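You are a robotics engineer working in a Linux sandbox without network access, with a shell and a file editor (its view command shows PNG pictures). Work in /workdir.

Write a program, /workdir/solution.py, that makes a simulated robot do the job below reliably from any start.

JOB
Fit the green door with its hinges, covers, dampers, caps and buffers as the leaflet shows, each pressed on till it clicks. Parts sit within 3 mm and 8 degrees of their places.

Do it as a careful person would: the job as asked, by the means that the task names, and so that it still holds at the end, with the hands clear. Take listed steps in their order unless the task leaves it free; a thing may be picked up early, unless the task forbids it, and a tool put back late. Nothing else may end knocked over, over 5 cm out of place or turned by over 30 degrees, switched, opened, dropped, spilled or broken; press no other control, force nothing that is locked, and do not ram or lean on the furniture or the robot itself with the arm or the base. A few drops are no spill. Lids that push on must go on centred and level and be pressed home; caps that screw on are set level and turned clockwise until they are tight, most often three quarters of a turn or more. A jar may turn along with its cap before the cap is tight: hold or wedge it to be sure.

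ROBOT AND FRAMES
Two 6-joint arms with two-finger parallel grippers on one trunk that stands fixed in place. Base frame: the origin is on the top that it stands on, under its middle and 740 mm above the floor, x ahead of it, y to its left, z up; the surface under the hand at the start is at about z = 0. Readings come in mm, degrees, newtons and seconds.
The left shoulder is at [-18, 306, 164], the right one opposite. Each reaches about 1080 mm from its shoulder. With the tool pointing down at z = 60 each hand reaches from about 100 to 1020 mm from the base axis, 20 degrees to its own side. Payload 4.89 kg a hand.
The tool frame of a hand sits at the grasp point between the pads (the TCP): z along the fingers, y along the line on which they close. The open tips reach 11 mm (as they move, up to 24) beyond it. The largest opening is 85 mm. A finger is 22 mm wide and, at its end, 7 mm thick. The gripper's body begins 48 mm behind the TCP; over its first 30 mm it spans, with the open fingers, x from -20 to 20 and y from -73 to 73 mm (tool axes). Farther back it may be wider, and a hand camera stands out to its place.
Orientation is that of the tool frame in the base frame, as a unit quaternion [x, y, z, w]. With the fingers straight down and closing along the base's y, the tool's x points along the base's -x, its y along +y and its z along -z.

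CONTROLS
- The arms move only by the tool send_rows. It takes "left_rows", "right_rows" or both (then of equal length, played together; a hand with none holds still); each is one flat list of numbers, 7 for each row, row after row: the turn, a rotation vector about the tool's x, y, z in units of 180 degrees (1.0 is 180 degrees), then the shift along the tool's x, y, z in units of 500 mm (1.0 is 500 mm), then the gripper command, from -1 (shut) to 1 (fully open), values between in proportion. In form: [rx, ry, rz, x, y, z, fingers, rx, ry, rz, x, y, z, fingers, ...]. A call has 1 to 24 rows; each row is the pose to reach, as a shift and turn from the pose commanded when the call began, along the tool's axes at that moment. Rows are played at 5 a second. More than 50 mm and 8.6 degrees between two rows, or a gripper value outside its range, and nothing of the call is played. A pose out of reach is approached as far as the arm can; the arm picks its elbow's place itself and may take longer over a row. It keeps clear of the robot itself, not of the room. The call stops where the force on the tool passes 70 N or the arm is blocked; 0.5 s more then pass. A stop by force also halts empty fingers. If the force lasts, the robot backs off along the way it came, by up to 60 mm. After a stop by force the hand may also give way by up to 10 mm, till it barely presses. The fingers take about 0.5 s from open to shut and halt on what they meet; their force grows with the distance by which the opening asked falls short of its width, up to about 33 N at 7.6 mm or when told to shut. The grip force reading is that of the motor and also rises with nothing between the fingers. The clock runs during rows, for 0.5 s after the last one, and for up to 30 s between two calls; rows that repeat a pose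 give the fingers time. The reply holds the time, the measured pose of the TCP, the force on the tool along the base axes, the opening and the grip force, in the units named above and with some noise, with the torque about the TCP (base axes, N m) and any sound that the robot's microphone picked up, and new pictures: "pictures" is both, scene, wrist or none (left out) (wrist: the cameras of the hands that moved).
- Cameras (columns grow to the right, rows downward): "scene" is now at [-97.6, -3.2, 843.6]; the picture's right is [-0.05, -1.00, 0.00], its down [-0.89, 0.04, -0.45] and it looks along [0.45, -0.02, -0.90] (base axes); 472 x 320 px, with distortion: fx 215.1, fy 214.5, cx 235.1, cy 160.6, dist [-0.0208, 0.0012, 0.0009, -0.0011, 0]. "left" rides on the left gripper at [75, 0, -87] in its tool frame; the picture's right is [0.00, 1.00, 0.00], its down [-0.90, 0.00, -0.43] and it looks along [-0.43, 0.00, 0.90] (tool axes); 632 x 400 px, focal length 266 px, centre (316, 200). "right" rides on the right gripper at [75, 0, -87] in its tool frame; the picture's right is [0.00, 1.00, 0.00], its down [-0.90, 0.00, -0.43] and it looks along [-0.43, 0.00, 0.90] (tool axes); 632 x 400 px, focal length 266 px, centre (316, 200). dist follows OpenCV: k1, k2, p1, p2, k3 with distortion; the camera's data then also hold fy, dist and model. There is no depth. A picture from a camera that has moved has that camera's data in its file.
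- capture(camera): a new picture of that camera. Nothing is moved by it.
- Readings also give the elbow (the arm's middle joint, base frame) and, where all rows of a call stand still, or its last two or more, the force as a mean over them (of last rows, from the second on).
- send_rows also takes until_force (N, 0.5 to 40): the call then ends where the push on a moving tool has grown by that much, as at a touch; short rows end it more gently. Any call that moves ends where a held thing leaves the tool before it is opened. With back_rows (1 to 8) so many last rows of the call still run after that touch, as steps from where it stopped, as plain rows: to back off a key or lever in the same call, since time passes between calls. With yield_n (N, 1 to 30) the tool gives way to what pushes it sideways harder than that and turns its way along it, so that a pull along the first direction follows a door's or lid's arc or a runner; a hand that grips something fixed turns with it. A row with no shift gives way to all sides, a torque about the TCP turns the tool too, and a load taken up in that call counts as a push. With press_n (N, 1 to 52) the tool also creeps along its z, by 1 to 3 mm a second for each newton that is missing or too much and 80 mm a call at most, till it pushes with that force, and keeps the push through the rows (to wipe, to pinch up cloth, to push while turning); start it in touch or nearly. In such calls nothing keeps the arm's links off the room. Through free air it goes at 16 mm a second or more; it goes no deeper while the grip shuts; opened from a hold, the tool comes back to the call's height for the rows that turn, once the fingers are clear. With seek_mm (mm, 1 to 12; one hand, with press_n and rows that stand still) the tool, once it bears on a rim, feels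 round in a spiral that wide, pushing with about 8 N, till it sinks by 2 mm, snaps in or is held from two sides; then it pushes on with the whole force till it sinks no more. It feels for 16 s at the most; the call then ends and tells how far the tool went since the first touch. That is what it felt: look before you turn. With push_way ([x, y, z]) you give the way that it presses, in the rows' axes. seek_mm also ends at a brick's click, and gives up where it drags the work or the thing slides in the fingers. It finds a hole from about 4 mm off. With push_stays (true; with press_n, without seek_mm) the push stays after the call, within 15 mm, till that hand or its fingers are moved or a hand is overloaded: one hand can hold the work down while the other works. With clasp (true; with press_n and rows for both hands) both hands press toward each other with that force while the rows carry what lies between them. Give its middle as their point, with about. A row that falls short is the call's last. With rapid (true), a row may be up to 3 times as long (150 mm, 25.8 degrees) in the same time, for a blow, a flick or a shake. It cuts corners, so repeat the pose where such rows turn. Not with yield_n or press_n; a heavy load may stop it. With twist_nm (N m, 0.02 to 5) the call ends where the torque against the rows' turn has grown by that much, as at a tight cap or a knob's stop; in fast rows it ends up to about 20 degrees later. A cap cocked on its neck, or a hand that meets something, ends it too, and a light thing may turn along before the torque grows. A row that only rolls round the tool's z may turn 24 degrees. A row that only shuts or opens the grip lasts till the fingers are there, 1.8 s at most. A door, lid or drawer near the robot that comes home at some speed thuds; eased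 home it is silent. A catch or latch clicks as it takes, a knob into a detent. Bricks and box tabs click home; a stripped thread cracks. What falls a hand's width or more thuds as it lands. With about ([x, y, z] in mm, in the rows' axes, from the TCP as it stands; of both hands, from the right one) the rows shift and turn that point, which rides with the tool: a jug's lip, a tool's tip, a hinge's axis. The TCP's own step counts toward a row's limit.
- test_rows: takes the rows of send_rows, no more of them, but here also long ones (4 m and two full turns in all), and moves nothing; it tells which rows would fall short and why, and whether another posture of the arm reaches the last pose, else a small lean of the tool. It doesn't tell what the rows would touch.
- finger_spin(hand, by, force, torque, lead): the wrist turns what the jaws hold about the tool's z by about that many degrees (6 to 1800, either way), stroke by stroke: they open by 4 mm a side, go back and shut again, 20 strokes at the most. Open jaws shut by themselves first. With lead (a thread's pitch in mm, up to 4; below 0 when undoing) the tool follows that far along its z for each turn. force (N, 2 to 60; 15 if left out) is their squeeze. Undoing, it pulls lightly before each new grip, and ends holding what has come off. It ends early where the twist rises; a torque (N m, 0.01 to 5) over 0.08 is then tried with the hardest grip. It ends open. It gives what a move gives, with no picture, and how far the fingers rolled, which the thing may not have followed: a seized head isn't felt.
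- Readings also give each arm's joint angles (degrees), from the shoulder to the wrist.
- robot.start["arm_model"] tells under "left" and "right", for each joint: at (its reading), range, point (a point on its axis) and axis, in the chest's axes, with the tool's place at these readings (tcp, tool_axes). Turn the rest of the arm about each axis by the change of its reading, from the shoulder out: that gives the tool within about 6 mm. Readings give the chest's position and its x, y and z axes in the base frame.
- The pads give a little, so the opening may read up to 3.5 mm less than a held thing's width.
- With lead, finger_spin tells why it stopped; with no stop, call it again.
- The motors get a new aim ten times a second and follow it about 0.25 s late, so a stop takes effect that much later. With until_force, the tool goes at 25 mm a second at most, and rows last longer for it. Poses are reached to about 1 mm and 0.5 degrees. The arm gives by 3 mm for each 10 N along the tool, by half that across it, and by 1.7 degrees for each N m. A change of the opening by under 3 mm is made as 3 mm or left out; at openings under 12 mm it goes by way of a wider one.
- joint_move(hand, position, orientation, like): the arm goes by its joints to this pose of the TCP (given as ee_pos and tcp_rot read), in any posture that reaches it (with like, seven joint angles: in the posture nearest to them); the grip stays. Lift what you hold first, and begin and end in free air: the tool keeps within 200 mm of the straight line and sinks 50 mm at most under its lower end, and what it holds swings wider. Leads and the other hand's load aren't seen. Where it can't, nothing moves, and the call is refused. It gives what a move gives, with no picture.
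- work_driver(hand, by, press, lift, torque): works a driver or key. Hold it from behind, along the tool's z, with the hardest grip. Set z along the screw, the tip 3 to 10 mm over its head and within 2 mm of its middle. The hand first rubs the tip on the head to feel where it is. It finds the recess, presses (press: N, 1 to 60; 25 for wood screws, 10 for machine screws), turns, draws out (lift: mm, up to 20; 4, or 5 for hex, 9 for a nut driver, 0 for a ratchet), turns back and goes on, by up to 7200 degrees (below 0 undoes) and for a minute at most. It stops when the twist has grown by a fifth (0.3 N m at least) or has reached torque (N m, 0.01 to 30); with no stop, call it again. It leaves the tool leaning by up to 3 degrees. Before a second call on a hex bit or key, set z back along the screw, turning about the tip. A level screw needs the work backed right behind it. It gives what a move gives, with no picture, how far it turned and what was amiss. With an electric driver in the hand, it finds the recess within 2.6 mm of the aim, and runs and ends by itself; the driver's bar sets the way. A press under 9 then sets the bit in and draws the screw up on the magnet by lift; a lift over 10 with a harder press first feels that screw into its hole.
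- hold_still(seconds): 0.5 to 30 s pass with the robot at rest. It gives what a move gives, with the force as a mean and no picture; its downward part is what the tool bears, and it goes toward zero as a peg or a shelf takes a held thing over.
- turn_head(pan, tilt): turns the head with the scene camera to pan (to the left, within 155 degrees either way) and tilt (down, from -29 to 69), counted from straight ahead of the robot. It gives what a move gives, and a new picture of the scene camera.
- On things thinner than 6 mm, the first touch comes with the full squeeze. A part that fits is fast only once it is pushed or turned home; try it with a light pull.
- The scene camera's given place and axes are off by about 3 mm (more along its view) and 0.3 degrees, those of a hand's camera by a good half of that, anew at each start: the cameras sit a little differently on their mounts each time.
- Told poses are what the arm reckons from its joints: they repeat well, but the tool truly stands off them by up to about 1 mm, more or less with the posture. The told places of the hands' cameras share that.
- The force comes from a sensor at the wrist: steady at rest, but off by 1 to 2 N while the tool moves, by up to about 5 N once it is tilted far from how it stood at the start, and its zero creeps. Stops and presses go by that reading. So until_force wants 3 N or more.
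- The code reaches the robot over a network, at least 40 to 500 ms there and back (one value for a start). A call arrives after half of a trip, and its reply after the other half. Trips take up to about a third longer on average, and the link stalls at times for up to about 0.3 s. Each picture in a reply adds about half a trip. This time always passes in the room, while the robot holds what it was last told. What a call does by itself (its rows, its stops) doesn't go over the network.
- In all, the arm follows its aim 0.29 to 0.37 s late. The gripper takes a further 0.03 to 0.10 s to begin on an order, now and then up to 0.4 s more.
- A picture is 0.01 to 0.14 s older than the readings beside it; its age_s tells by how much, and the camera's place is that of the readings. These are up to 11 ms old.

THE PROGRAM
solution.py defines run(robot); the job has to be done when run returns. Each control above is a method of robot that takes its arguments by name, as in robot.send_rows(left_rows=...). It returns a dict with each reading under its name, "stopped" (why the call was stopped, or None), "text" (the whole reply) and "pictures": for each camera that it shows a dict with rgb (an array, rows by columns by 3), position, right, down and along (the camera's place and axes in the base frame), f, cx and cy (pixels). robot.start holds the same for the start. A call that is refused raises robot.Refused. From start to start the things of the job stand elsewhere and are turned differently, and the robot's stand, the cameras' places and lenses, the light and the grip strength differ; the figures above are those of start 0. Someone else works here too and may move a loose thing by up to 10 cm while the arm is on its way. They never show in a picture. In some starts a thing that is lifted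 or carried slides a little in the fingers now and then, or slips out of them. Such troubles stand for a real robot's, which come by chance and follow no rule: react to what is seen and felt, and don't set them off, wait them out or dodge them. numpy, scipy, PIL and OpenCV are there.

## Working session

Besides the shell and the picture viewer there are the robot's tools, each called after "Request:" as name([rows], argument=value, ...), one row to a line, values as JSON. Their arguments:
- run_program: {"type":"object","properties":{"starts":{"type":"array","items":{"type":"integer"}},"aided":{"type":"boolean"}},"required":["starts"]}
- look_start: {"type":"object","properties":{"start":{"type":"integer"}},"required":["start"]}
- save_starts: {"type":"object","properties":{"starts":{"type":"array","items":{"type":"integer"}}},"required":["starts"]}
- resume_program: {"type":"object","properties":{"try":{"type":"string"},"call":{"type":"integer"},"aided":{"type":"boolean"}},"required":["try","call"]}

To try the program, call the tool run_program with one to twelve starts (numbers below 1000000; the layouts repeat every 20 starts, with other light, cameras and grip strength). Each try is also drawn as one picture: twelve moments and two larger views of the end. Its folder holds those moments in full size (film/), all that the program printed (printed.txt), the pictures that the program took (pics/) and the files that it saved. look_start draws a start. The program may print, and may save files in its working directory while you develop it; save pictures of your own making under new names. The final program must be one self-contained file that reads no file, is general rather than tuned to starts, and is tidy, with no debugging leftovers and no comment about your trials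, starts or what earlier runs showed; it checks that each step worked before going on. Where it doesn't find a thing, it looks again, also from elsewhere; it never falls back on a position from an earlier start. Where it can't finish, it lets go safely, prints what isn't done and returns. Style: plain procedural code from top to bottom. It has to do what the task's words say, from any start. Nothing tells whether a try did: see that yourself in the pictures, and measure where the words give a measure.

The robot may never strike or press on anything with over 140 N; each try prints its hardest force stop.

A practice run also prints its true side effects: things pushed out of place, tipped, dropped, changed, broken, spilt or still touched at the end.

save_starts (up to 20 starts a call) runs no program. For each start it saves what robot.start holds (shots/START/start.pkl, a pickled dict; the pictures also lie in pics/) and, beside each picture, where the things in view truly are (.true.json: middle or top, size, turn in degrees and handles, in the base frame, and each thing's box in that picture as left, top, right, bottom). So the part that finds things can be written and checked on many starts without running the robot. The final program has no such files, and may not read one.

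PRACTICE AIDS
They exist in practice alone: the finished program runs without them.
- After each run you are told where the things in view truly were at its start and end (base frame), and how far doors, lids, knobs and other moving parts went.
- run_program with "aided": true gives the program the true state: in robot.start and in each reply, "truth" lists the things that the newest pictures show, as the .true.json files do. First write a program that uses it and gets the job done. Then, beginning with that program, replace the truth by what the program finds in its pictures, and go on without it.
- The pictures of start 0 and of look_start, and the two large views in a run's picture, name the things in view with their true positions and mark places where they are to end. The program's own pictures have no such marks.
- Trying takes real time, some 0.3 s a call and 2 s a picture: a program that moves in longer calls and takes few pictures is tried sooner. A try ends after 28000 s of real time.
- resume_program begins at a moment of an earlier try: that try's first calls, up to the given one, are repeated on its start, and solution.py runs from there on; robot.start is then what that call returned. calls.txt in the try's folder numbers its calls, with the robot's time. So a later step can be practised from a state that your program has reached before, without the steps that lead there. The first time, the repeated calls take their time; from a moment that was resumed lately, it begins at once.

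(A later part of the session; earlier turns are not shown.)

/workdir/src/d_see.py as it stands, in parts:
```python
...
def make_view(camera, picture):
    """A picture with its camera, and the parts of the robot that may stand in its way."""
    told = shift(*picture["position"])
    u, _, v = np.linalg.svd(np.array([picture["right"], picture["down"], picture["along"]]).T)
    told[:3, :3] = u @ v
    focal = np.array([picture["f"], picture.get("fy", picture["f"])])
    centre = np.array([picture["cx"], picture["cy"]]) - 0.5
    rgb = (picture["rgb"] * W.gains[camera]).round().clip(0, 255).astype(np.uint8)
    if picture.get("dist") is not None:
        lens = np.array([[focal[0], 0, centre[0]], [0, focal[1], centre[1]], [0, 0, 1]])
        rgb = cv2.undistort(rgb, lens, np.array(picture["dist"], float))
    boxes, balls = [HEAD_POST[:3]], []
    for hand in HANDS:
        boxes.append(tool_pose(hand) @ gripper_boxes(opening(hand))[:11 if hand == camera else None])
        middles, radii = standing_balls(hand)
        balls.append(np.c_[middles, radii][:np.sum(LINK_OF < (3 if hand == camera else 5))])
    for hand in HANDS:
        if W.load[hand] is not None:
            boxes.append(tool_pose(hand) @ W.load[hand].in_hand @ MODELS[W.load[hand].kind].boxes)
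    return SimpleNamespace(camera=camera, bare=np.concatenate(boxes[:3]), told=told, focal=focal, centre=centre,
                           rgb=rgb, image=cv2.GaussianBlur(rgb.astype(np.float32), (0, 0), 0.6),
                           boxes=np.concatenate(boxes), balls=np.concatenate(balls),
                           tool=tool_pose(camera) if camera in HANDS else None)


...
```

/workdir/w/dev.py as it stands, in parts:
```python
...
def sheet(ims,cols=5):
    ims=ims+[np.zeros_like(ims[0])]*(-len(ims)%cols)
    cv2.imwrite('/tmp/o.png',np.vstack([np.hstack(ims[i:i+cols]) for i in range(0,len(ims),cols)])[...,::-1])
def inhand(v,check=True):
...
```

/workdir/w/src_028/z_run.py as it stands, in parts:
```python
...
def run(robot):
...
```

Request:
run_program(starts=[178,200,201,202,203,204,205,206,207,208,209,210], aided=false)

```text
start 178: the program ran to its end; ended at 1057 s after 596 calls; force stops 0; side effects: none; picture: runs/031_start178/film.png
truly, at the start (base frame, mm): green cupboard door middle [296.0, 106.0, 25.0], turned -41.0 degrees; cup hinge middle [459.0, 370.0, 26.0], turned 111.0 degrees; cup hinge middle [201.0, -192.0, 19.0], turned 73.0 degrees; cup cover middle [270.0, 360.0, 13.0], turned -90.0 degrees; cup cover middle [292.0, -315.0, 11.0], turned -18.0 degrees; hinge damper middle [256.0, 426.0, 20.0], turned -115.0 degrees; hinge damper middle [333.0, -178.0, 20.0], turned -111.0 degrees; arm cap middle [514.0, 449.0, 10.0], turned 5.0 degrees; arm cap middle [509.0, -152.0, 15.0], turned 43.0 degrees; leaflet middle [559.0, -750.0, 133.0], turned -90.0 degrees; pad plate middle [395.0, -625.0, 5.0], turned -90.0 degrees; new rubber mount middle [248.0, -595.0, 28.0], turned -90.0 degrees; spares block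 middle [225.0, -575.0, 8.0], turned -90.0 degrees; new rubber mount middle [203.0, -595.0, 28.0], turned -90.0 degrees; cracked rubber mount middle [203.0, -555.0, 28.0], turned -90.0 degrees
truly, at the end (base frame, mm): green cupboard door middle [299.0, 109.0, 25.0], turned -41.0 degrees; cup hinge middle [282.0, 264.0, 41.0], turned -41.0 degrees; cup hinge middle [455.0, 112.0, 41.0], turned -41.0 degrees; cup cover middle [255.0, 233.0, 39.0], turned 139.0 degrees; cup cover middle [428.0, 81.0, 39.0], turned -42.0 degrees; hinge damper middle [279.0, 261.0, 58.0], turned -41.0 degrees; hinge damper middle [452.0, 109.0, 58.0], turned -41.0 degrees; arm cap middle [477.0, 137.0, 53.0], turned 139.0 degrees; arm cap middle [304.0, 289.0, 53.0], turned -41.0 degrees; door buffer middle [132.0, 158.0, 34.0], turned -19.0 degrees; leaflet middle [625.0, 90.0, 133.0], turned -90.0 degrees; hinge parts board middle [367.0, 90.0, 13.0], turned -90.0 degrees; cracked rubber mount middle [293.0, -555.0, 28.0], turned -90.0 degrees
Setback: the cover is not seen to lie on its seat.
All parts are fitted.

start 200: the program ran to its end; ended at 1056 s after 550 calls; force stops 0; side effects: none; picture: runs/031_start200/film.png
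truly, at the start (base frame, mm): green cupboard door middle [329.0, -35.0, 25.0], turned 91.0 degrees; cup hinge middle [187.0, 265.0, 17.0], turned 67.0 degrees; cup hinge middle [489.0, -293.0, 26.0], turned 91.0 degrees; cup cover middle [273.0, 358.0, 13.0], turned -137.0 degrees; cup cover middle [315.0, -403.0, 12.0], turned 145.0 degrees; hinge damper middle [375.0, 282.0, 20.0], turned -178.0 degrees; hinge damper middle [187.0, -291.0, 12.0], turned -28.0 degrees; arm cap middle [475.0, 324.0, 15.0], turned -91.0 degrees; arm cap middle [228.0, -370.0, 15.0], turned 168.0 degrees; door buffer middle [477.0, -394.0, 16.0], turned 90.0 degrees; leaflet middle [625.0, -10.0, 133.0], turned -90.0 degrees; hinge parts board middle [365.0, -10.0, 13.0], turned -90.0 degrees; new rubber mount middle [292.0, -695.0, 28.0], turned -90.0 degrees; new rubber mount middle [247.0, -695.0, 28.0], turned -90.0 degrees; cracked rubber mount middle [292.0, -655.0, 28.0], turned -90.0 degrees; new rubber mount middle [202.0, -695.0, 28.0], turned -90.0 degrees
truly, at the end (base frame, mm): green cupboard door middle [330.0, -36.0, 25.0], turned 91.0 degrees; cup hinge middle [223.0, 78.0, 41.0], turned 91.0 degrees; cup hinge middle [227.0, -152.0, 41.0], turned 91.0 degrees; cup cover middle [268.0, -152.0, 39.0], turned 91.0 degrees; cup cover middle [264.0, 78.0, 39.0], turned 91.0 degrees; hinge damper middle [231.0, -152.0, 58.0], turned 91.0 degrees; hinge damper middle [227.0, 78.0, 58.0], turned 91.0 degrees; arm cap middle [189.0, 77.0, 53.0], turned -89.0 degrees; arm cap middle [193.0, -153.0, 53.0], turned 91.0 degrees; door buffer middle [405.0, -192.0, 34.0], turned -165.0 degrees; door buffer middle [400.0, 124.0, 34.0], turned 172.0 degrees; leaflet middle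 [625.0, -10.0, 133.0], turned -90.0 degrees; hinge parts board middle [366.0, -10.0, 13.0], turned -90.0 degrees
Setback: a damper is not where it was thought to be.
All parts are fitted.

start 201: the program ran to its end; ended at 1145 s after 567 calls; force stops 0; side effects: none; picture: runs/031_start201/film.png
truly, at the start (base frame, mm): green cupboard door middle [256.0, 58.0, 25.0], turned -53.0 degrees; cup hinge middle [428.0, 342.0, 26.0], turned 25.0 degrees; cup hinge middle [421.0, -220.0, 26.0], turned 87.0 degrees; cup cover middle [262.0, 431.0, 12.0], turned 46.0 degrees; cup cover middle [161.0, -274.0, 11.0], turned 60.0 degrees; hinge damper middle [443.0, 438.0, 20.0], turned 134.0 degrees; hinge damper middle [198.0, -180.0, 20.0], turned 13.0 degrees; arm cap middle [184.0, 409.0, 15.0], turned 130.0 degrees; arm cap middle [245.0, -335.0, 15.0], turned 46.0 degrees; leaflet middle [575.0, 40.0, 133.0], turned -90.0 degrees; hinge parts board middle [315.0, 40.0, 13.0], turned -90.0 degrees; cracked rubber mount middle [243.0, -605.0, 28.0], turned -90.0 degrees; pad plate middle [345.0, -675.0, 5.0], turned -90.0 degrees; new rubber mount middle [243.0, -645.0, 28.0], turned -90.0 degrees; leaflet middle [509.0, -800.0, 133.0], turned -90.0 degrees; spares block middle [175.0, -625.0, 8.0], turned -90.0 degrees
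truly, at the end (base frame, mm): green cupboard door middle [255.0, 56.0, 25.0], turned -55.0 degrees; cup hinge middle [275.0, 210.0, 41.0], turned -55.0 degrees; cup hinge middle [407.0, 22.0, 41.0], turned -55.0 degrees; cup cover middle [374.0, -2.0, 39.0], turned 125.0 degrees; cup cover middle [241.0, 187.0, 39.0], turned -55.0 degrees; hinge damper middle [272.0, 208.0, 58.0], turned -55.0 degrees; hinge damper middle [404.0, 20.0, 58.0], turned -55.0 degrees; arm cap middle [435.0, 41.0, 53.0], turned -55.0 degrees; arm cap middle [302.0, 229.0, 53.0], turned 125.0 degrees; door buffer middle [105.0, 143.0, 34.0], turned 91.0 degrees; leaflet middle [575.0, 40.0, 133.0], turned -90.0 degrees; hinge parts board middle [316.0, 40.0, 13.0], turned -90.0 degrees
All parts are fitted.

start 202: the program ran to its end; ended at 1118 s after 584 calls; force stops 0; side effects: none; picture: runs/031_start202/film.png
truly, at the start (base frame, mm): green cupboard door middle [314.0, 52.0, 25.0], turned 94.0 degrees; cup hinge middle [279.0, -210.0, 22.0], turned 101.0 degrees; cup cover middle [331.0, 477.0, 12.0], turned -63.0 degrees; cup cover middle [348.0, -303.0, 12.0], turned -59.0 degrees; hinge damper middle [484.0, 473.0, 20.0], turned -117.0 degrees; hinge damper middle [504.0, -246.0, 20.0], turned 125.0 degrees; arm cap middle [266.0, 293.0, 15.0], turned -90.0 degrees; arm cap middle [473.0, -316.0, 13.0], turned -24.0 degrees; door buffer middle [382.0, 432.0, 16.0], turned -165.0 degrees; door buffer middle [504.0, -79.0, 16.0], turned 114.0 degrees; pad plate middle [395.0, -625.0, 5.0], turned -90.0 degrees; leaflet middle [559.0, -750.0, 133.0], turned -90.0 degrees; spares block middle [225.0, -575.0, 8.0], turned -90.0 degrees
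truly, at the end (base frame, mm): green cupboard door middle [315.0, 52.0, 25.0], turned 94.0 degrees; cup hinge middle [217.0, -69.0, 41.0], turned 94.0 degrees; cup hinge middle [203.0, 161.0, 41.0], turned 93.0 degrees; cup cover middle [258.0, -66.0, 39.0], turned -85.0 degrees; cup cover middle [244.0, 163.0, 39.0], turned 93.0 degrees; hinge damper middle [207.0, 161.0, 58.0], turned 93.0 degrees; hinge damper middle [221.0, -69.0, 58.0], turned 94.0 degrees; arm cap middle [169.0, 159.0, 53.0], turned -87.0 degrees; arm cap middle [184.0, -71.0, 53.0], turned 94.0 degrees; door buffer middle [398.0, -101.0, 34.0], turned -50.0 degrees; door buffer middle [377.0, 215.0, 34.0], turned 83.0 degrees; hinge parts board middle [366.0, 90.0, 13.0], turned -90.0 degrees
Setback: the fingers were stopped on the way to the hinge.
Setback: a cap is not where it was thought to be.
All parts are fitted.

start 203: the program ran to its end; ended at 1028 s after 569 calls; force stops 0; side effects: none; picture: runs/031_start203/film.png
truly, at the start (base frame, mm): green cupboard door middle [330.0, 90.0, 25.0], turned -90.0 degrees; cup hinge middle [530.0, 430.0, 19.0], turned -87.0 degrees; cup hinge middle [350.0, -301.0, 15.0], turned 18.0 degrees; cup cover middle [273.0, 478.0, 13.0], turned 26.0 degrees; cup cover middle [212.0, -149.0, 11.0], turned 55.0 degrees; hinge damper middle [317.0, 354.0, 20.0], turned 89.0 degrees; hinge damper middle [301.0, -179.0, 20.0], turned -134.0 degrees; arm cap middle [341.0, 443.0, 15.0], turned 113.0 degrees; arm cap middle [261.0, -249.0, 15.0], turned -7.0 degrees; door buffer middle [418.0, -170.0, 19.0], turned 136.0 degrees; leaflet middle [559.0, -750.0, 133.0], turned -90.0 degrees; pad plate middle [395.0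, -625.0, 5.0], turned -90.0 degrees; spares block middle [225.0, -575.0, 8.0], turned -90.0 degrees
truly, at the end (base frame, mm): green cupboard door middle [333.0, 88.0, 25.0], turned -90.0 degrees; cup hinge middle [437.0, 204.0, 41.0], turned -90.0 degrees; cup hinge middle [439.0, -26.0, 41.0], turned -90.0 degrees; cup cover middle [398.0, -27.0, 39.0], turned 90.0 degrees; cup cover middle [396.0, 203.0, 39.0], turned -90.0 degrees; hinge damper middle [433.0, 204.0, 58.0], turned -90.0 degrees; hinge damper middle [435.0, -26.0, 58.0], turned -90.0 degrees; arm cap middle [471.0, 204.0, 53.0], turned 91.0 degrees; arm cap middle [473.0, -26.0, 53.0], turned -89.0 degrees; door buffer middle [259.0, 245.0, 34.0], turned -98.0 degrees; pad plate middle [395.0, -625.0, 5.0], turned -90.0 degrees; hinge parts board middle [366.0, 90.0, 13.0], turned -90.0 degrees; leaflet middle [559.0, -750.0, 133.0], turned -90.0 degrees; spares block middle [225.0, -575.0, 8.0], turned -90.0 degrees
Setback: the cover is not seen to lie on its seat.
All parts are fitted.

start 204: the program ran to its end; ended at 1069 s after 583 calls; force stops 0; side effects: none; picture: runs/031_start204/film.png
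truly, at the start (base frame, mm): green cupboard door middle [309.0, 162.0, 22.0], turned -168.0 degrees; cup hinge middle [387.0, 482.0, 22.0], turned 153.0 degrees; cup hinge middle [479.0, -274.0, 26.0], turned 129.0 degrees; cup cover middle [512.0, 358.0, 12.0], turned -48.0 degrees; cup cover middle [246.0, -258.0, 13.0], turned 50.0 degrees; hinge damper middle [301.0, -155.0, 20.0], turned 144.0 degrees; arm cap middle [314.0, 382.0, 15.0], turned -22.0 degrees; arm cap middle [232.0, -139.0, 15.0], turned 103.0 degrees; door buffer middle [524.0, 446.0, 7.0], turned 17.0 degrees; leaflet middle [559.0, -750.0, 133.0], turned -90.0 degrees; pad plate middle [395.0, -625.0, 5.0], turned -90.0 degrees
truly, at the end (base frame, mm): green cupboard door middle [311.0, 164.0, 22.0], turned -168.0 degrees; cup hinge middle [445.0, 84.0, 34.0], turned -168.0 degrees; cup hinge middle [220.0, 38.0, 34.0], turned -168.0 degrees; cup cover middle [437.0, 124.0, 34.0], turned -168.0 degrees; cup cover middle [212.0, 78.0, 34.0], turned -168.0 degrees; hinge damper middle [219.0, 41.0, 51.0], turned -168.0 degrees; hinge damper middle [445.0, 87.0, 51.0], turned -168.0 degrees; arm cap middle [227.0, 4.0, 45.0], turned 12.0 degrees; arm cap middle [452.0, 50.0, 45.0], turned -168.0 degrees; door buffer middle [452.0, 267.0, 35.0], turned -40.0 degrees; door buffer middle [142.0, 203.0, 35.0], turned -89.0 degrees; hinge parts board middle [367.0, 92.0, 13.0], turned -90.0 degrees; leaflet middle [625.0, 90.0, 133.0], turned -90.0 degrees
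Setback: the fingers were stopped on the way to the buffer.
Setback: the buffer has slipped from the fingers.
All parts are fitted.

start 205: the program ran to its end; ended at 1119 s after 638 calls; force stops 0; side effects: none; picture: runs/031_start205/film.png
truly, at the start (base frame, mm): green cupboard door middle [293.0, 101.0, 25.0], turned 97.0 degrees; cup hinge middle [453.0, 348.0, 32.0], turned -90.0 degrees; cup hinge middle [453.0, -168.0, 32.0], turned -90.0 degrees; cup cover middle [280.0, 472.0, 13.0], turned 159.0 degrees; cup cover middle [501.0, -310.0, 11.0], turned 148.0 degrees; hinge damper middle [495.0, 418.0, 20.0], turned -99.0 degrees; hinge damper middle [364.0, -218.0, 20.0], turned 66.0 degrees; arm cap middle [359.0, 447.0, 15.0], turned -175.0 degrees; arm cap middle [344.0, -285.0, 15.0], turned -132.0 degrees; door buffer middle [471.0, 491.0, 16.0], turned -9.0 degrees; leaflet middle [559.0, -750.0, 133.0], turned -90.0 degrees; pad plate middle [395.0, -625.0, 5.0], turned -90.0 degrees
truly, at the end (base frame, mm): green cupboard door middle [300.0, 108.0, 25.0], turned 98.0 degrees; cup hinge middle [211.0, -20.0, 39.0], turned 97.0 degrees; cup hinge middle [180.0, 208.0, 34.0], turned 97.0 degrees; cup cover middle [221.0, 213.0, 34.0], turned 97.0 degrees; cup cover middle [251.0, -15.0, 39.0], turned 97.0 degrees; hinge damper middle [183.0, 209.0, 52.0], turned 97.0 degrees; hinge damper middle [214.0, -19.0, 57.0], turned 97.0 degrees; arm cap middle [146.0, 204.0, 46.0], turned -83.0 degrees; arm cap middle [177.0, -24.0, 51.0], turned -82.0 degrees; door buffer middle [393.0, -39.0, 41.0], turned -49.0 degrees; door buffer middle [351.0, 274.0, 34.0], turned -21.0 degrees; hinge parts board middle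 [366.0, 90.0, 13.0], turned -90.0 degrees; leaflet middle [625.0, 90.0, 133.0], turned -90.0 degrees; cracked rubber mount middle [293.0, -555.0, 28.0], turned -90.0 degrees
Setback: the hinge is not seen to lie on its seat.
Setback: the hinge has not clicked.
Setback: the cap or the door has shifted.
Setback: the buffer is not seen to lie on its seat.
Setback: the buffer is not seen to lie on its seat.
All parts are fitted.

start 206: the program ran to its end; ended at 1087 s after 586 calls; force stops 0; side effects: none; picture: runs/031_start206/film.png
truly, at the start (base frame, mm): green cupboard door middle [306.0, 82.0, 22.0], turned 6.0 degrees; cup hinge middle [231.0, 360.0, 22.0], turned -4.0 degrees; cup hinge middle [360.0, -204.0, 22.0], turned -169.0 degrees; cup cover middle [501.0, 444.0, 12.0], turned 179.0 degrees; cup cover middle [221.0, -214.0, 12.0], turned 180.0 degrees; hinge damper middle [335.0, 379.0, 20.0], turned 28.0 degrees; hinge damper middle [275.0, -266.0, 20.0], turned 146.0 degrees; arm cap middle [516.0, 346.0, 12.0], turned 89.0 degrees; arm cap middle [217.0, -114.0, 15.0], turned 134.0 degrees; door buffer middle [474.0, 391.0, 16.0], turned 9.0 degrees; leaflet middle [625.0, 90.0, 133.0], turned -90.0 degrees; hinge parts board middle [357.0, 104.0, 13.0], turned -90.0 degrees; pad plate middle [395.0, -625.0, 5.0], turned -90.0 degrees; leaflet middle [559.0, -750.0, 133.0], turned -90.0 degrees
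truly, at the end (base frame, mm): green cupboard door middle [309.0, 80.0, 22.0], turned 6.0 degrees; cup hinge middle [184.0, 172.0, 34.0], turned 6.0 degrees; cup hinge middle [412.0, 197.0, 34.0], turned 6.0 degrees; cup cover middle [188.0, 132.0, 34.0], turned 7.0 degrees; cup cover middle [417.0, 156.0, 34.0], turned 6.0 degrees; hinge damper middle [413.0, 194.0, 51.0], turned 6.0 degrees; hinge damper middle [184.0, 169.0, 51.0], turned 6.0 degrees; arm cap middle [180.0, 206.0, 46.0], turned -174.0 degrees; arm cap middle [409.0, 231.0, 46.0], turned -174.0 degrees; door buffer middle [474.0, 25.0, 34.0], turned 133.0 degrees; door buffer middle [160.0, -9.0, 34.0], turned 61.0 degrees; leaflet middle [625.0, 90.0, 133.0], turned -90.0 degrees; hinge parts board middle [358.0, 104.0, 13.0], turned -90.0 degrees; cracked rubber mount middle [293.0, -555.0, 28.0], turned -90.0 degrees
Setback: a damper is not where it was thought to be.
All parts are fitted.

start 207: the program ran to its end; ended at 1142 s after 552 calls; force stops 0; side effects: none; picture: runs/031_start207/film.png
truly, at the start (base frame, mm): green cupboard door middle [305.0, -11.0, 25.0], turned -112.0 degrees; cup hinge middle [189.0, 272.0, 18.0], turned 65.0 degrees; cup hinge middle [487.0, -393.0, 19.0], turned 179.0 degrees; cup cover middle [321.0, 343.0, 13.0], turned 113.0 degrees; cup cover middle [254.0, -231.0, 13.0], turned -32.0 degrees; hinge damper middle [476.0, 348.0, 20.0], turned -47.0 degrees; hinge damper middle [291.0, -315.0, 20.0], turned -178.0 degrees; arm cap middle [363.0, -337.0, 15.0], turned 59.0 degrees; door buffer middle [345.0, 252.0, 16.0], turned -25.0 degrees; door buffer middle [531.0, -262.0, 7.0], turned -30.0 degrees; cracked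 rubber mount middle [293.0, -655.0, 28.0], turned -90.0 degrees; new rubber mount middle [293.0, -695.0, 28.0], turned -90.0 degrees; pad plate middle [395.0, -725.0, 5.0], turned -90.0 degrees
truly, at the end (base frame, mm): green cupboard door middle [304.0, -13.0, 25.0], turned -110.0 degrees; cup hinge middle [442.0, 60.0, 41.0], turned -110.0 degrees; cup hinge middle [365.0, -157.0, 41.0], turned -110.0 degrees; cup cover middle [403.0, 74.0, 39.0], turned 70.0 degrees; cup cover middle [326.0, -143.0, 39.0], turned 70.0 degrees; hinge damper middle [438.0, 61.0, 58.0], turned -110.0 degrees; hinge damper middle [361.0, -155.0, 58.0], turned -110.0 degrees; arm cap middle [473.0, 49.0, 53.0], turned -109.0 degrees; arm cap middle [396.0, -168.0, 53.0], turned -110.0 degrees; door buffer middle [183.0, -138.0, 34.0], turned -166.0 degrees; door buffer middle [288.0, 160.0, 34.0], turned 31.0 degrees; hinge parts board middle [366.0, -10.0, 13.0], turned -90.0 degrees; leaflet middle [625.0, -10.0, 133.0], turned -90.0 degrees
Setback: the buffer is not seen to lie on its seat.
Setback: the buffer is no longer as it was seen.
All parts are fitted.

start 208: the program ran to its end; ended at 1296 s after 581 calls; force stops 0; side effects: none; picture: runs/031_start208/film.png
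truly, at the start (base frame, mm): green cupboard door middle [280.0, 90.0, 25.0], turned -90.0 degrees; cup hinge middle [296.0, 338.0, 22.0], turned -156.0 degrees; cup hinge middle [416.0, -283.0, 26.0], turned 86.0 degrees; cup cover middle [295.0, -166.0, 13.0], turned 105.0 degrees; hinge damper middle [146.0, -253.0, 20.0], turned 105.0 degrees; arm cap middle [238.0, -263.0, 15.0], turned -148.0 degrees; leaflet middle [509.0, -750.0, 133.0], turned -90.0 degrees; pad plate middle [345.0, -625.0, 5.0], turned -90.0 degrees; new rubber mount middle [243.0, -595.0, 28.0], turned -90.0 degrees; new rubber mount middle [198.0, -595.0, 28.0], turned -90.0 degrees; cracked rubber mount middle [198.0, -555.0, 28.0], turned -90.0 degrees; spares block middle [175.0, -575.0, 8.0], turned -90.0 degrees
truly, at the end (base frame, mm): green cupboard door middle [282.0, 93.0, 25.0], turned -93.0 degrees; cup hinge middle [381.0, -27.0, 41.0], turned -93.0 degrees; cup cover middle [340.0, -25.0, 39.0], turned 87.0 degrees; hinge damper middle [377.0, -27.0, 58.0], turned -93.0 degrees; arm cap middle [415.0, -28.0, 53.0], turned 88.0 degrees; door buffer middle [202.0, -61.0, 34.0], turned 49.0 degrees; hinge parts board middle [316.0, 90.0, 13.0], turned -90.0 degrees; leaflet middle [575.0, 90.0, 133.0], turned -90.0 degrees
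Setback: the hinge is not seen to lie on its seat.
All parts are fitted.

start 209: the program ran to its end; ended at 904 s after 522 calls; force stops 0; side effects: none; picture: runs/031_start209/film.png
truly, at the start (base frame, mm): green cupboard door middle [301.0, 5.0, 25.0], turned -80.0 degrees; cup hinge middle [453.0, 298.0, 32.0], turned -90.0 degrees; cup hinge middle [405.0, -286.0, 32.0], turned -100.0 degrees; cup cover middle [292.0, 340.0, 13.0], turned -101.0 degrees; hinge damper middle [351.0, 309.0, 20.0], turned 135.0 degrees; hinge damper middle [298.0, -261.0, 20.0], turned 102.0 degrees; arm cap middle [229.0, 304.0, 15.0], turned 163.0 degrees; arm cap middle [359.0, -366.0, 13.0], turned 7.0 degrees; leaflet middle [625.0, 40.0, 133.0], turned -90.0 degrees; hinge parts board middle [365.0, 40.0, 13.0], turned -90.0 degrees; pad plate middle [395.0, -675.0, 5.0], turned -90.0 degrees; cracked rubber mount middle [292.0, -605.0, 28.0], turned -90.0 degrees; leaflet middle [559.0, -800.0, 133.0], turned -90.0 degrees; new rubber mount middle [292.0, -645.0, 28.0], turned -90.0 degrees; cracked rubber mount middle [202.0, -605.0, 28.0], turned -90.0 degrees; new rubber mount middle [202.0, -645.0, 28.0], turned -90.0 degrees
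truly, at the end (base frame, mm): green cupboard door middle [304.0, 4.0, 25.0], turned -80.0 degrees; cup hinge middle [427.0, -92.0, 41.0], turned -80.0 degrees; cup cover middle [348.0, 128.0, 39.0], turned 100.0 degrees; cup cover middle [386.0, -99.0, 39.0], turned 99.0 degrees; hinge damper middle [384.0, 134.0, 58.0], turned -80.0 degrees; hinge damper middle [423.0, -93.0, 58.0], turned -80.0 degrees; arm cap middle [460.0, -86.0, 53.0], turned 100.0 degrees; arm cap middle [421.0, 140.0, 53.0], turned -81.0 degrees; door buffer middle [206.0, 147.0, 34.0], turned -1.0 degrees; door buffer middle [258.0, -164.0, 34.0], turned 89.0 degrees; leaflet middle [625.0, 40.0, 133.0], turned -90.0 degrees; hinge parts board middle [366.0, 40.0, 13.0], turned -90.0 degrees
Setback: the hinge has slipped from the fingers.
All parts are fitted.

start 210: the program ran to its end; ended at 1162 s after 587 calls; force stops 0; side effects: none; picture: runs/031_start210/film.png
truly, at the start (base frame, mm): green cupboard door middle [248.0, -1.0, 22.0], turned 175.0 degrees; cup hinge middle [257.0, 307.0, 24.0], turned 12.0 degrees; cup hinge middle [403.0, -268.0, 32.0], turned -90.0 degrees; cup cover middle [246.0, 376.0, 13.0], turned 139.0 degrees; hinge damper middle [384.0, 408.0, 12.0], turned -106.0 degrees; hinge damper middle [284.0, -296.0, 20.0], turned -138.0 degrees; arm cap middle [456.0, 357.0, 15.0], turned -112.0 degrees; arm cap middle [280.0, -358.0, 15.0], turned -105.0 degrees; door buffer middle [422.0, -348.0, 16.0], turned 136.0 degrees; leaflet middle [575.0, -10.0, 133.0], turned -90.0 degrees; hinge parts board middle [315.0, -10.0, 13.0], turned -90.0 degrees; pad plate middle [345.0, -725.0, 5.0], turned -90.0 degrees; leaflet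 middle [509.0, -850.0, 133.0], turned -90.0 degrees
truly, at the end (base frame, mm): green cupboard door middle [248.0, 0.0, 22.0], turned 175.0 degrees; cup hinge middle [354.0, -115.0, 34.0], turned 175.0 degrees; cup hinge middle [125.0, -95.0, 34.0], turned 175.0 degrees; cup cover middle [128.0, -54.0, 34.0], turned 175.0 degrees; cup cover middle [357.0, -74.0, 34.0], turned 175.0 degrees; hinge damper middle [125.0, -92.0, 51.0], turned 175.0 degrees; hinge damper middle [354.0, -112.0, 51.0], turned 176.0 degrees; arm cap middle [351.0, -149.0, 46.0], turned 175.0 degrees; arm cap middle [122.0, -129.0, 46.0], turned -5.0 degrees; door buffer middle [412.0, 59.0, 34.0], turned 166.0 degrees; leaflet middle [575.0, -10.0, 133.0], turned -90.0 degrees; hinge parts board middle [316.0, -10.0, 13.0], turned -90.0 degrees
All parts are fitted.
```

```bash
cd /workdir && cp solution.py w/solution_031.py && ls runs/031_start208 runs/031_start208/film && ls runs/031_start208/pics | tail -8 && cat > w/check.py <<'E'
import sys,re,math
import numpy as np
# usage: check.py file ; lines "N: <truly at the end text>"
WANT={'cup hinge':(115,105),'cup cover':(115,64),'hinge damper':(115,101),'arm cap':(115,138),'door buffer':(158,-73)}
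for line in open(sys.argv[1]):
    n,text=line.split(':',1)
    th=[(a.strip(),np.array(eval(b)),float(c)) for a,b,c in re.findall(r'([a-z ]+) middle (\[[^\]]*\]), turned (-?[\d.]+)',text)]
    d=[t for t in th if 'cupboard' in t[0]][0]; P=[t for t in th if t[0] in WANT]
    best=None
    for da in np.arange(-.5,.51,.1):
        a=math.radians(d[2]+da); R=np.array([[math.cos(a),math.sin(a)],[-math.sin(a),math.cos(a)]])
        e=[]
        for k,p,t in P:
            x,y=R@(p-d[1])[:2]; e.append(math.hypot(abs(x)-WANT[k][0],y-WANT[k][1]))
        if best is None or max(e)<max(best): best=e
    turns=[abs((t-d[2]+90)%180-90) for k,p,t in P if k!='door buffer']
    print(n,len(P),'parts listed; worst offset %.1f mm, worst turn %.0f deg'%(max(best),max(turns)))
E
cat > /tmp/e31.txt <<'E'
178: green cupboard door middle [299.0, 109.0, 25.0], turned -41.0 degrees; cup hinge middle [282.0, 264.0, 41.0], turned -41.0 degrees; cup hinge middle [455.0, 112.0, 41.0], turned -41.0 degrees; cup cover middle [255.0, 233.0, 39.0], turned 139.0 degrees; cup cover middle [428.0, 81.0, 39.0], turned -42.0 degrees; hinge damper middle [279.0, 261.0, 58.0], turned -41.0 degrees; hinge damper middle [452.0, 109.0, 58.0], turned -41.0 degrees; arm cap middle [477.0, 137.0, 53.0], turned 139.0 degrees; arm cap middle [304.0, 289.0, 53.0], turned -41.0 degrees; door buffer middle [132.0, 158.0, 34.0], turned -19.0
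205: green cupboard door middle [300.0, 108.0, 25.0], turned 98.0 degrees; cup hinge middle [211.0, -20.0, 39.0], turned 97.0 degrees; cup hinge middle [180.0, 208.0, 34.0], turned 97.0 degrees; cup cover middle [221.0, 213.0, 34.0], turned 97.0 degrees; cup cover middle [251.0, -15.0, 39.0], turned 97.0 degrees; hinge damper middle [183.0, 209.0, 52.0], turned 97.0 degrees; hinge damper middle [214.0, -19.0, 57.0], turned 97.0 degrees; arm cap middle [146.0, 204.0, 46.0], turned -83.0 degrees; arm cap middle [177.0, -24.0, 51.0], turned -82.0 degrees; door buffer middle [393.0, -39.0, 41.0], turned -49.0 degrees; door buffer middle [351.0, 274.0, 34.0], turned -21.0
204: green cupboard door middle [311.0, 164.0, 22.0], turned -168.0 degrees; cup hinge middle [445.0, 84.0, 34.0], turned -168.0 degrees; cup hinge middle [220.0, 38.0, 34.0], turned -168.0 degrees; cup cover middle [437.0, 124.0, 34.0], turned -168.0 degrees; cup cover middle [212.0, 78.0, 34.0], turned -168.0 degrees; hinge damper middle [219.0, 41.0, 51.0], turned -168.0 degrees; hinge damper middle [445.0, 87.0, 51.0], turned -168.0 degrees; arm cap middle [227.0, 4.0, 45.0], turned 12.0 degrees; arm cap middle [452.0, 50.0, 45.0], turned -168.0 degrees; door buffer middle [452.0, 267.0, 35.0], turned -40.0 degrees; door buffer middle [142.0, 203.0, 35.0], turned -89.0
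207: green cupboard door middle [304.0, -13.0, 25.0], turned -110.0 degrees; cup hinge middle [442.0, 60.0, 41.0], turned -110.0 degrees; cup hinge middle [365.0, -157.0, 41.0], turned -110.0 degrees; cup cover middle [403.0, 74.0, 39.0], turned 70.0 degrees; cup cover middle [326.0, -143.0, 39.0], turned 70.0 degrees; hinge damper middle [438.0, 61.0, 58.0], turned -110.0 degrees; hinge damper middle [361.0, -155.0, 58.0], turned -110.0 degrees; arm cap middle [473.0, 49.0, 53.0], turned -109.0 degrees; arm cap middle [396.0, -168.0, 53.0], turned -110.0 degrees; door buffer middle [183.0, -138.0, 34.0], turned -166.0 degrees; door buffer middle [288.0, 160.0, 34.0], turned 31.0
E
python3 w/check.py /tmp/e31.txt; tail -5 runs/031_start208/calls.txt; grep -c -i "snap\|click" runs/031_start*/calls.txt
```

```text
runs/031_start208:
calls.txt
film
film.png
pics
printed.txt
solution.py

runs/031_start208/film:
00_0s.png
01_37s.png
02_83s.png
03_146s.png
04_219s.png
05_310s.png
06_428s.png
07_595s.png
08_819s.png
09_973s.png
10_1167s.png
11_1296s.png
617_right.json
617_right.png
619_right.json
619_right.png
621_right.json
621_right.png
632_right.json
632_right.png
178 9 parts listed; worst offset 0.6 mm, worst turn 1 deg
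205 10 parts listed; worst offset 1.9 mm, worst turn 1 deg
204 10 parts listed; worst offset 2.0 mm, worst turn 0 deg
207 10 parts listed; worst offset 0.8 mm, worst turn 1 deg
577 1285.4 s send_rows
578 1287.7 s send_rows
579 1288.2 s capture
580 1292.3 s send_rows
581 1295.7 s send_rows
runs/031_start178/calls.txt:0
runs/031_start200/calls.txt:0
runs/031_start201/calls.txt:0
runs/031_start202/calls.txt:0
runs/031_start203/calls.txt:0
runs/031_start204/calls.txt:0
runs/031_start205/calls.txt:0
runs/031_start206/calls.txt:0
runs/031_start207/calls.txt:0
runs/031_start208/calls.txt:0
runs/031_start209/calls.txt:0
runs/031_start210/calls.txt:0
```

View /workdir/runs/031_start208/film.png

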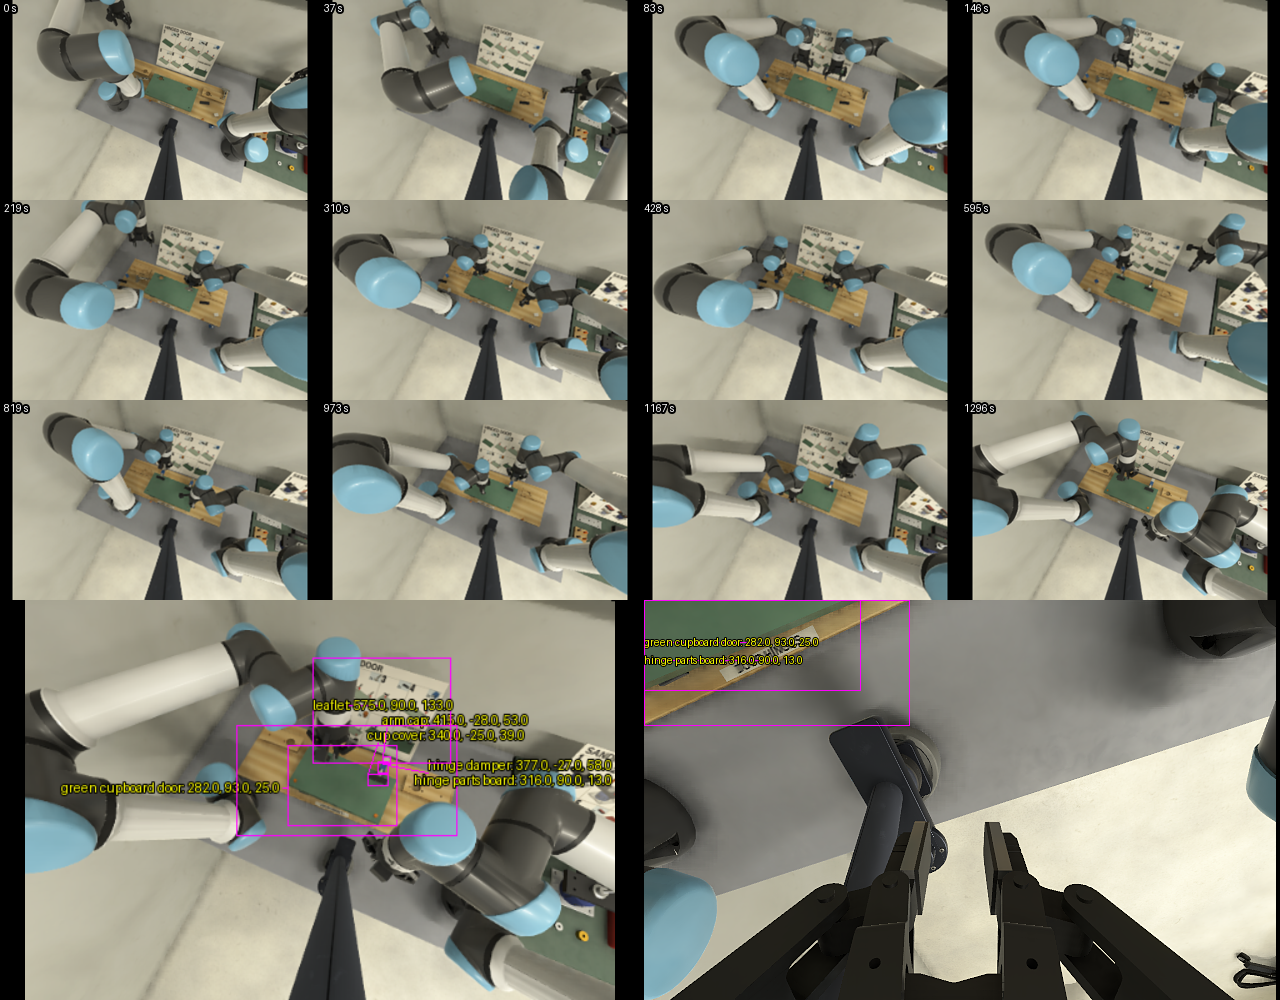

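```bash
cd /workdir && cat runs/031_start208/pics/632_right.json | head -c 900; echo; cat > w/seen.py <<'E'
# seen.py RUN x y z yaw : latest pictures that show each hinge group and buffer seat of the door
import sys,glob,json,math,cv2,numpy as np
def shots(run,door,yaw,which):
    a=math.radians(yaw); R=np.array([[math.cos(a),-math.sin(a),0],[math.sin(a),math.cos(a),0],[0,0,1]])
    spots={'h-':((-115,100,20),70),'h+':((115,100,20),70),'b-':((-158,-73,9),30),'b+':((158,-73,9),30)}
    out=[]
    files=sorted(glob.glob(f'/workdir/runs/{run}/pics/*.json'),key=lambda f:-int(f.split('/')[-1].split('_')[0]))
    for w in which:
        p,r=spots[w]; P=np.array(door)+R@np.array(p,float); n=0
        for f in files:
            if 'true' in f or 'scene' in f: continue
            c=json.load(open(f)); d=P-np.array(c['position']); z=d@np.array(c['along'])
            if z<60 or z>420: continue
            u=c['cx']+c['f']*(d@np.array(c['right']))/z; v=c['cy']+c['f']*(d@np.array(c['down']))/z
            if not(25<u<607 and 20<v<380) or (v>215 and abs(u-316)<60+(v-215)*1.2): continue
            im=cv2.imread(f[:-5]+'.png'); s=110/(c['f']*r/z)
            o=cv2.warpAffine(im,np.array([[s,0,110-u*s],[0,s,110-v*s]]),(220,220),flags=cv2.INTER_CUBIC)
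            cv2.putText(o,f"{run[-3:]} {w} {f.split('/')[-1][:-5]}",(2,12),0,0.42,(0,255,255),1); out.append(o); break
        else: out.append(np.zeros((220,220,3),np.uint8))
    return out
def sheet(ims,cols=6):
    ims=ims+[np.zeros_like(ims[0])]*(-len(ims)%cols)
    cv2.imwrite('/tmp/o.png',np.vstack([np.hstack(ims[i:i+cols]) for i in range(0,len(ims),cols)]))
E
python3 - <<'E'
exec(open('/workdir/w/seen.py').read())
B=['b-','b+']
ims=shots('031_start208',(282,93,25),-93,['h-','h+']+B)+shots('031_start178',(299,109,25),-41,B)+shots('031_start201',(255,56,25),-55,B)+shots('031_start203',(333,88,25),-90,B)+shots('031_start210',(248,0,22),175,B)+shots('031_start209',(304,4,25),-80,['h-','h+'])
sheet(ims,5)
E
```

```text
{"position": [252.4, -117.5, 191.6], "right": [-0.737, -0.6758, -0.0018], "down": [-0.6113, 0.6656, 0.4282], "along": [-0.2882, 0.3168, -0.9037], "f": 266.5, "cx": 316.0, "cy": 200.0, "age_s": 0.041}
```

View /tmp/o.png

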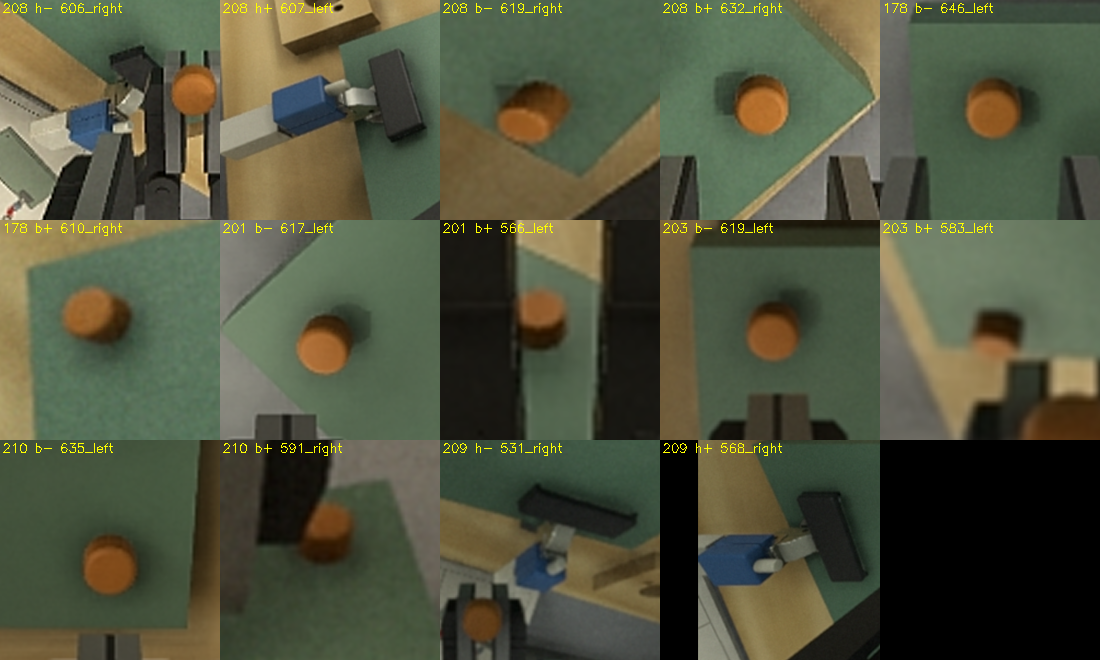

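```bash
cd /workdir && cat > /tmp/e31.txt <<'E'
200: green cupboard door middle [330.0, -36.0, 25.0], turned 91.0 degrees; cup hinge middle [223.0, 78.0, 41.0], turned 91.0 degrees; cup hinge middle [227.0, -152.0, 41.0], turned 91.0 degrees; cup cover middle [268.0, -152.0, 39.0], turned 91.0 degrees; cup cover middle [264.0, 78.0, 39.0], turned 91.0 degrees; hinge damper middle [231.0, -152.0, 58.0], turned 91.0 degrees; hinge damper middle [227.0, 78.0, 58.0], turned 91.0 degrees; arm cap middle [189.0, 77.0, 53.0], turned -89.0 degrees; arm cap middle [193.0, -153.0, 53.0], turned 91.0 degrees; door buffer middle [405.0, -192.0, 34.0], turned -165.0 degrees; door buffer middle [400.0, 124.0, 34.0], turned 172.0
201: green cupboard door middle [255.0, 56.0, 25.0], turned -55.0 degrees; cup hinge middle [275.0, 210.0, 41.0], turned -55.0 degrees; cup hinge middle [407.0, 22.0, 41.0], turned -55.0 degrees; cup cover middle [374.0, -2.0, 39.0], turned 125.0 degrees; cup cover middle [241.0, 187.0, 39.0], turned -55.0 degrees; hinge damper middle [272.0, 208.0, 58.0], turned -55.0 degrees; hinge damper middle [404.0, 20.0, 58.0], turned -55.0 degrees; arm cap middle [435.0, 41.0, 53.0], turned -55.0 degrees; arm cap middle [302.0, 229.0, 53.0], turned 125.0 degrees; door buffer middle [105.0, 143.0, 34.0], turned 91.0
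202: green cupboard door middle [315.0, 52.0, 25.0], turned 94.0 degrees; cup hinge middle [217.0, -69.0, 41.0], turned 94.0 degrees; cup hinge middle [203.0, 161.0, 41.0], turned 93.0 degrees; cup cover middle [258.0, -66.0, 39.0], turned -85.0 degrees; cup cover middle [244.0, 163.0, 39.0], turned 93.0 degrees; hinge damper middle [207.0, 161.0, 58.0], turned 93.0 degrees; hinge damper middle [221.0, -69.0, 58.0], turned 94.0 degrees; arm cap middle [169.0, 159.0, 53.0], turned -87.0 degrees; arm cap middle [184.0, -71.0, 53.0], turned 94.0 degrees; door buffer middle [398.0, -101.0, 34.0], turned -50.0 degrees; door buffer middle [377.0, 215.0, 34.0], turned 83.0
203: green cupboard door middle [333.0, 88.0, 25.0], turned -90.0 degrees; cup hinge middle [437.0, 204.0, 41.0], turned -90.0 degrees; cup hinge middle [439.0, -26.0, 41.0], turned -90.0 degrees; cup cover middle [398.0, -27.0, 39.0], turned 90.0 degrees; cup cover middle [396.0, 203.0, 39.0], turned -90.0 degrees; hinge damper middle [433.0, 204.0, 58.0], turned -90.0 degrees; hinge damper middle [435.0, -26.0, 58.0], turned -90.0 degrees; arm cap middle [471.0, 204.0, 53.0], turned 91.0 degrees; arm cap middle [473.0, -26.0, 53.0], turned -89.0 degrees; door buffer middle [259.0, 245.0, 34.0], turned -98.0
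206: green cupboard door middle [309.0, 80.0, 22.0], turned 6.0 degrees; cup hinge middle [184.0, 172.0, 34.0], turned 6.0 degrees; cup hinge middle [412.0, 197.0, 34.0], turned 6.0 degrees; cup cover middle [188.0, 132.0, 34.0], turned 7.0 degrees; cup cover middle [417.0, 156.0, 34.0], turned 6.0 degrees; hinge damper middle [413.0, 194.0, 51.0], turned 6.0 degrees; hinge damper middle [184.0, 169.0, 51.0], turned 6.0 degrees; arm cap middle [180.0, 206.0, 46.0], turned -174.0 degrees; arm cap middle [409.0, 231.0, 46.0], turned -174.0 degrees; door buffer middle [474.0, 25.0, 34.0], turned 133.0 degrees; door buffer middle [160.0, -9.0, 34.0], turned 61.0
208: green cupboard door middle [282.0, 93.0, 25.0], turned -93.0 degrees; cup hinge middle [381.0, -27.0, 41.0], turned -93.0 degrees; cup cover middle [340.0, -25.0, 39.0], turned 87.0 degrees; hinge damper middle [377.0, -27.0, 58.0], turned -93.0 degrees; arm cap middle [415.0, -28.0, 53.0], turned 88.0 degrees; door buffer middle [202.0, -61.0, 34.0], turned 49.0
209: green cupboard door middle [304.0, 4.0, 25.0], turned -80.0 degrees; cup hinge middle [427.0, -92.0, 41.0], turned -80.0 degrees; cup cover middle [348.0, 128.0, 39.0], turned 100.0 degrees; cup cover middle [386.0, -99.0, 39.0], turned 99.0 degrees; hinge damper middle [384.0, 134.0, 58.0], turned -80.0 degrees; hinge damper middle [423.0, -93.0, 58.0], turned -80.0 degrees; arm cap middle [460.0, -86.0, 53.0], turned 100.0 degrees; arm cap middle [421.0, 140.0, 53.0], turned -81.0 degrees; door buffer middle [206.0, 147.0, 34.0], turned -1.0 degrees; door buffer middle [258.0, -164.0, 34.0], turned 89.0
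210: green cupboard door middle [248.0, 0.0, 22.0], turned 175.0 degrees; cup hinge middle [354.0, -115.0, 34.0], turned 175.0 degrees; cup hinge middle [125.0, -95.0, 34.0], turned 175.0 degrees; cup cover middle [128.0, -54.0, 34.0], turned 175.0 degrees; cup cover middle [357.0, -74.0, 34.0], turned 175.0 degrees; hinge damper middle [125.0, -92.0, 51.0], turned 175.0 degrees; hinge damper middle [354.0, -112.0, 51.0], turned 176.0 degrees; arm cap middle [351.0, -149.0, 46.0], turned 175.0 degrees; arm cap middle [122.0, -129.0, 46.0], turned -5.0 degrees; door buffer middle [412.0, 59.0, 34.0], turned 166.0
E
python3 w/check.py /tmp/e31.txt; cmp solution.py w/solution_031.py && echo same; df -h /workdir | tail -1
```

```text
200 10 parts listed; worst offset 1.1 mm, worst turn 0 deg
201 9 parts listed; worst offset 1.0 mm, worst turn 0 deg
202 10 parts listed; worst offset 1.4 mm, worst turn 1 deg
203 9 parts listed; worst offset 1.0 mm, worst turn 1 deg
206 10 parts listed; worst offset 1.5 mm, worst turn 1 deg
208 5 parts listed; worst offset 0.7 mm, worst turn 1 deg
209 9 parts listed; worst offset 0.7 mm, worst turn 1 deg
210 9 parts listed; worst offset 1.7 mm, worst turn 1 deg
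same
/dev/vda        252G   13G   69G  16% /
```

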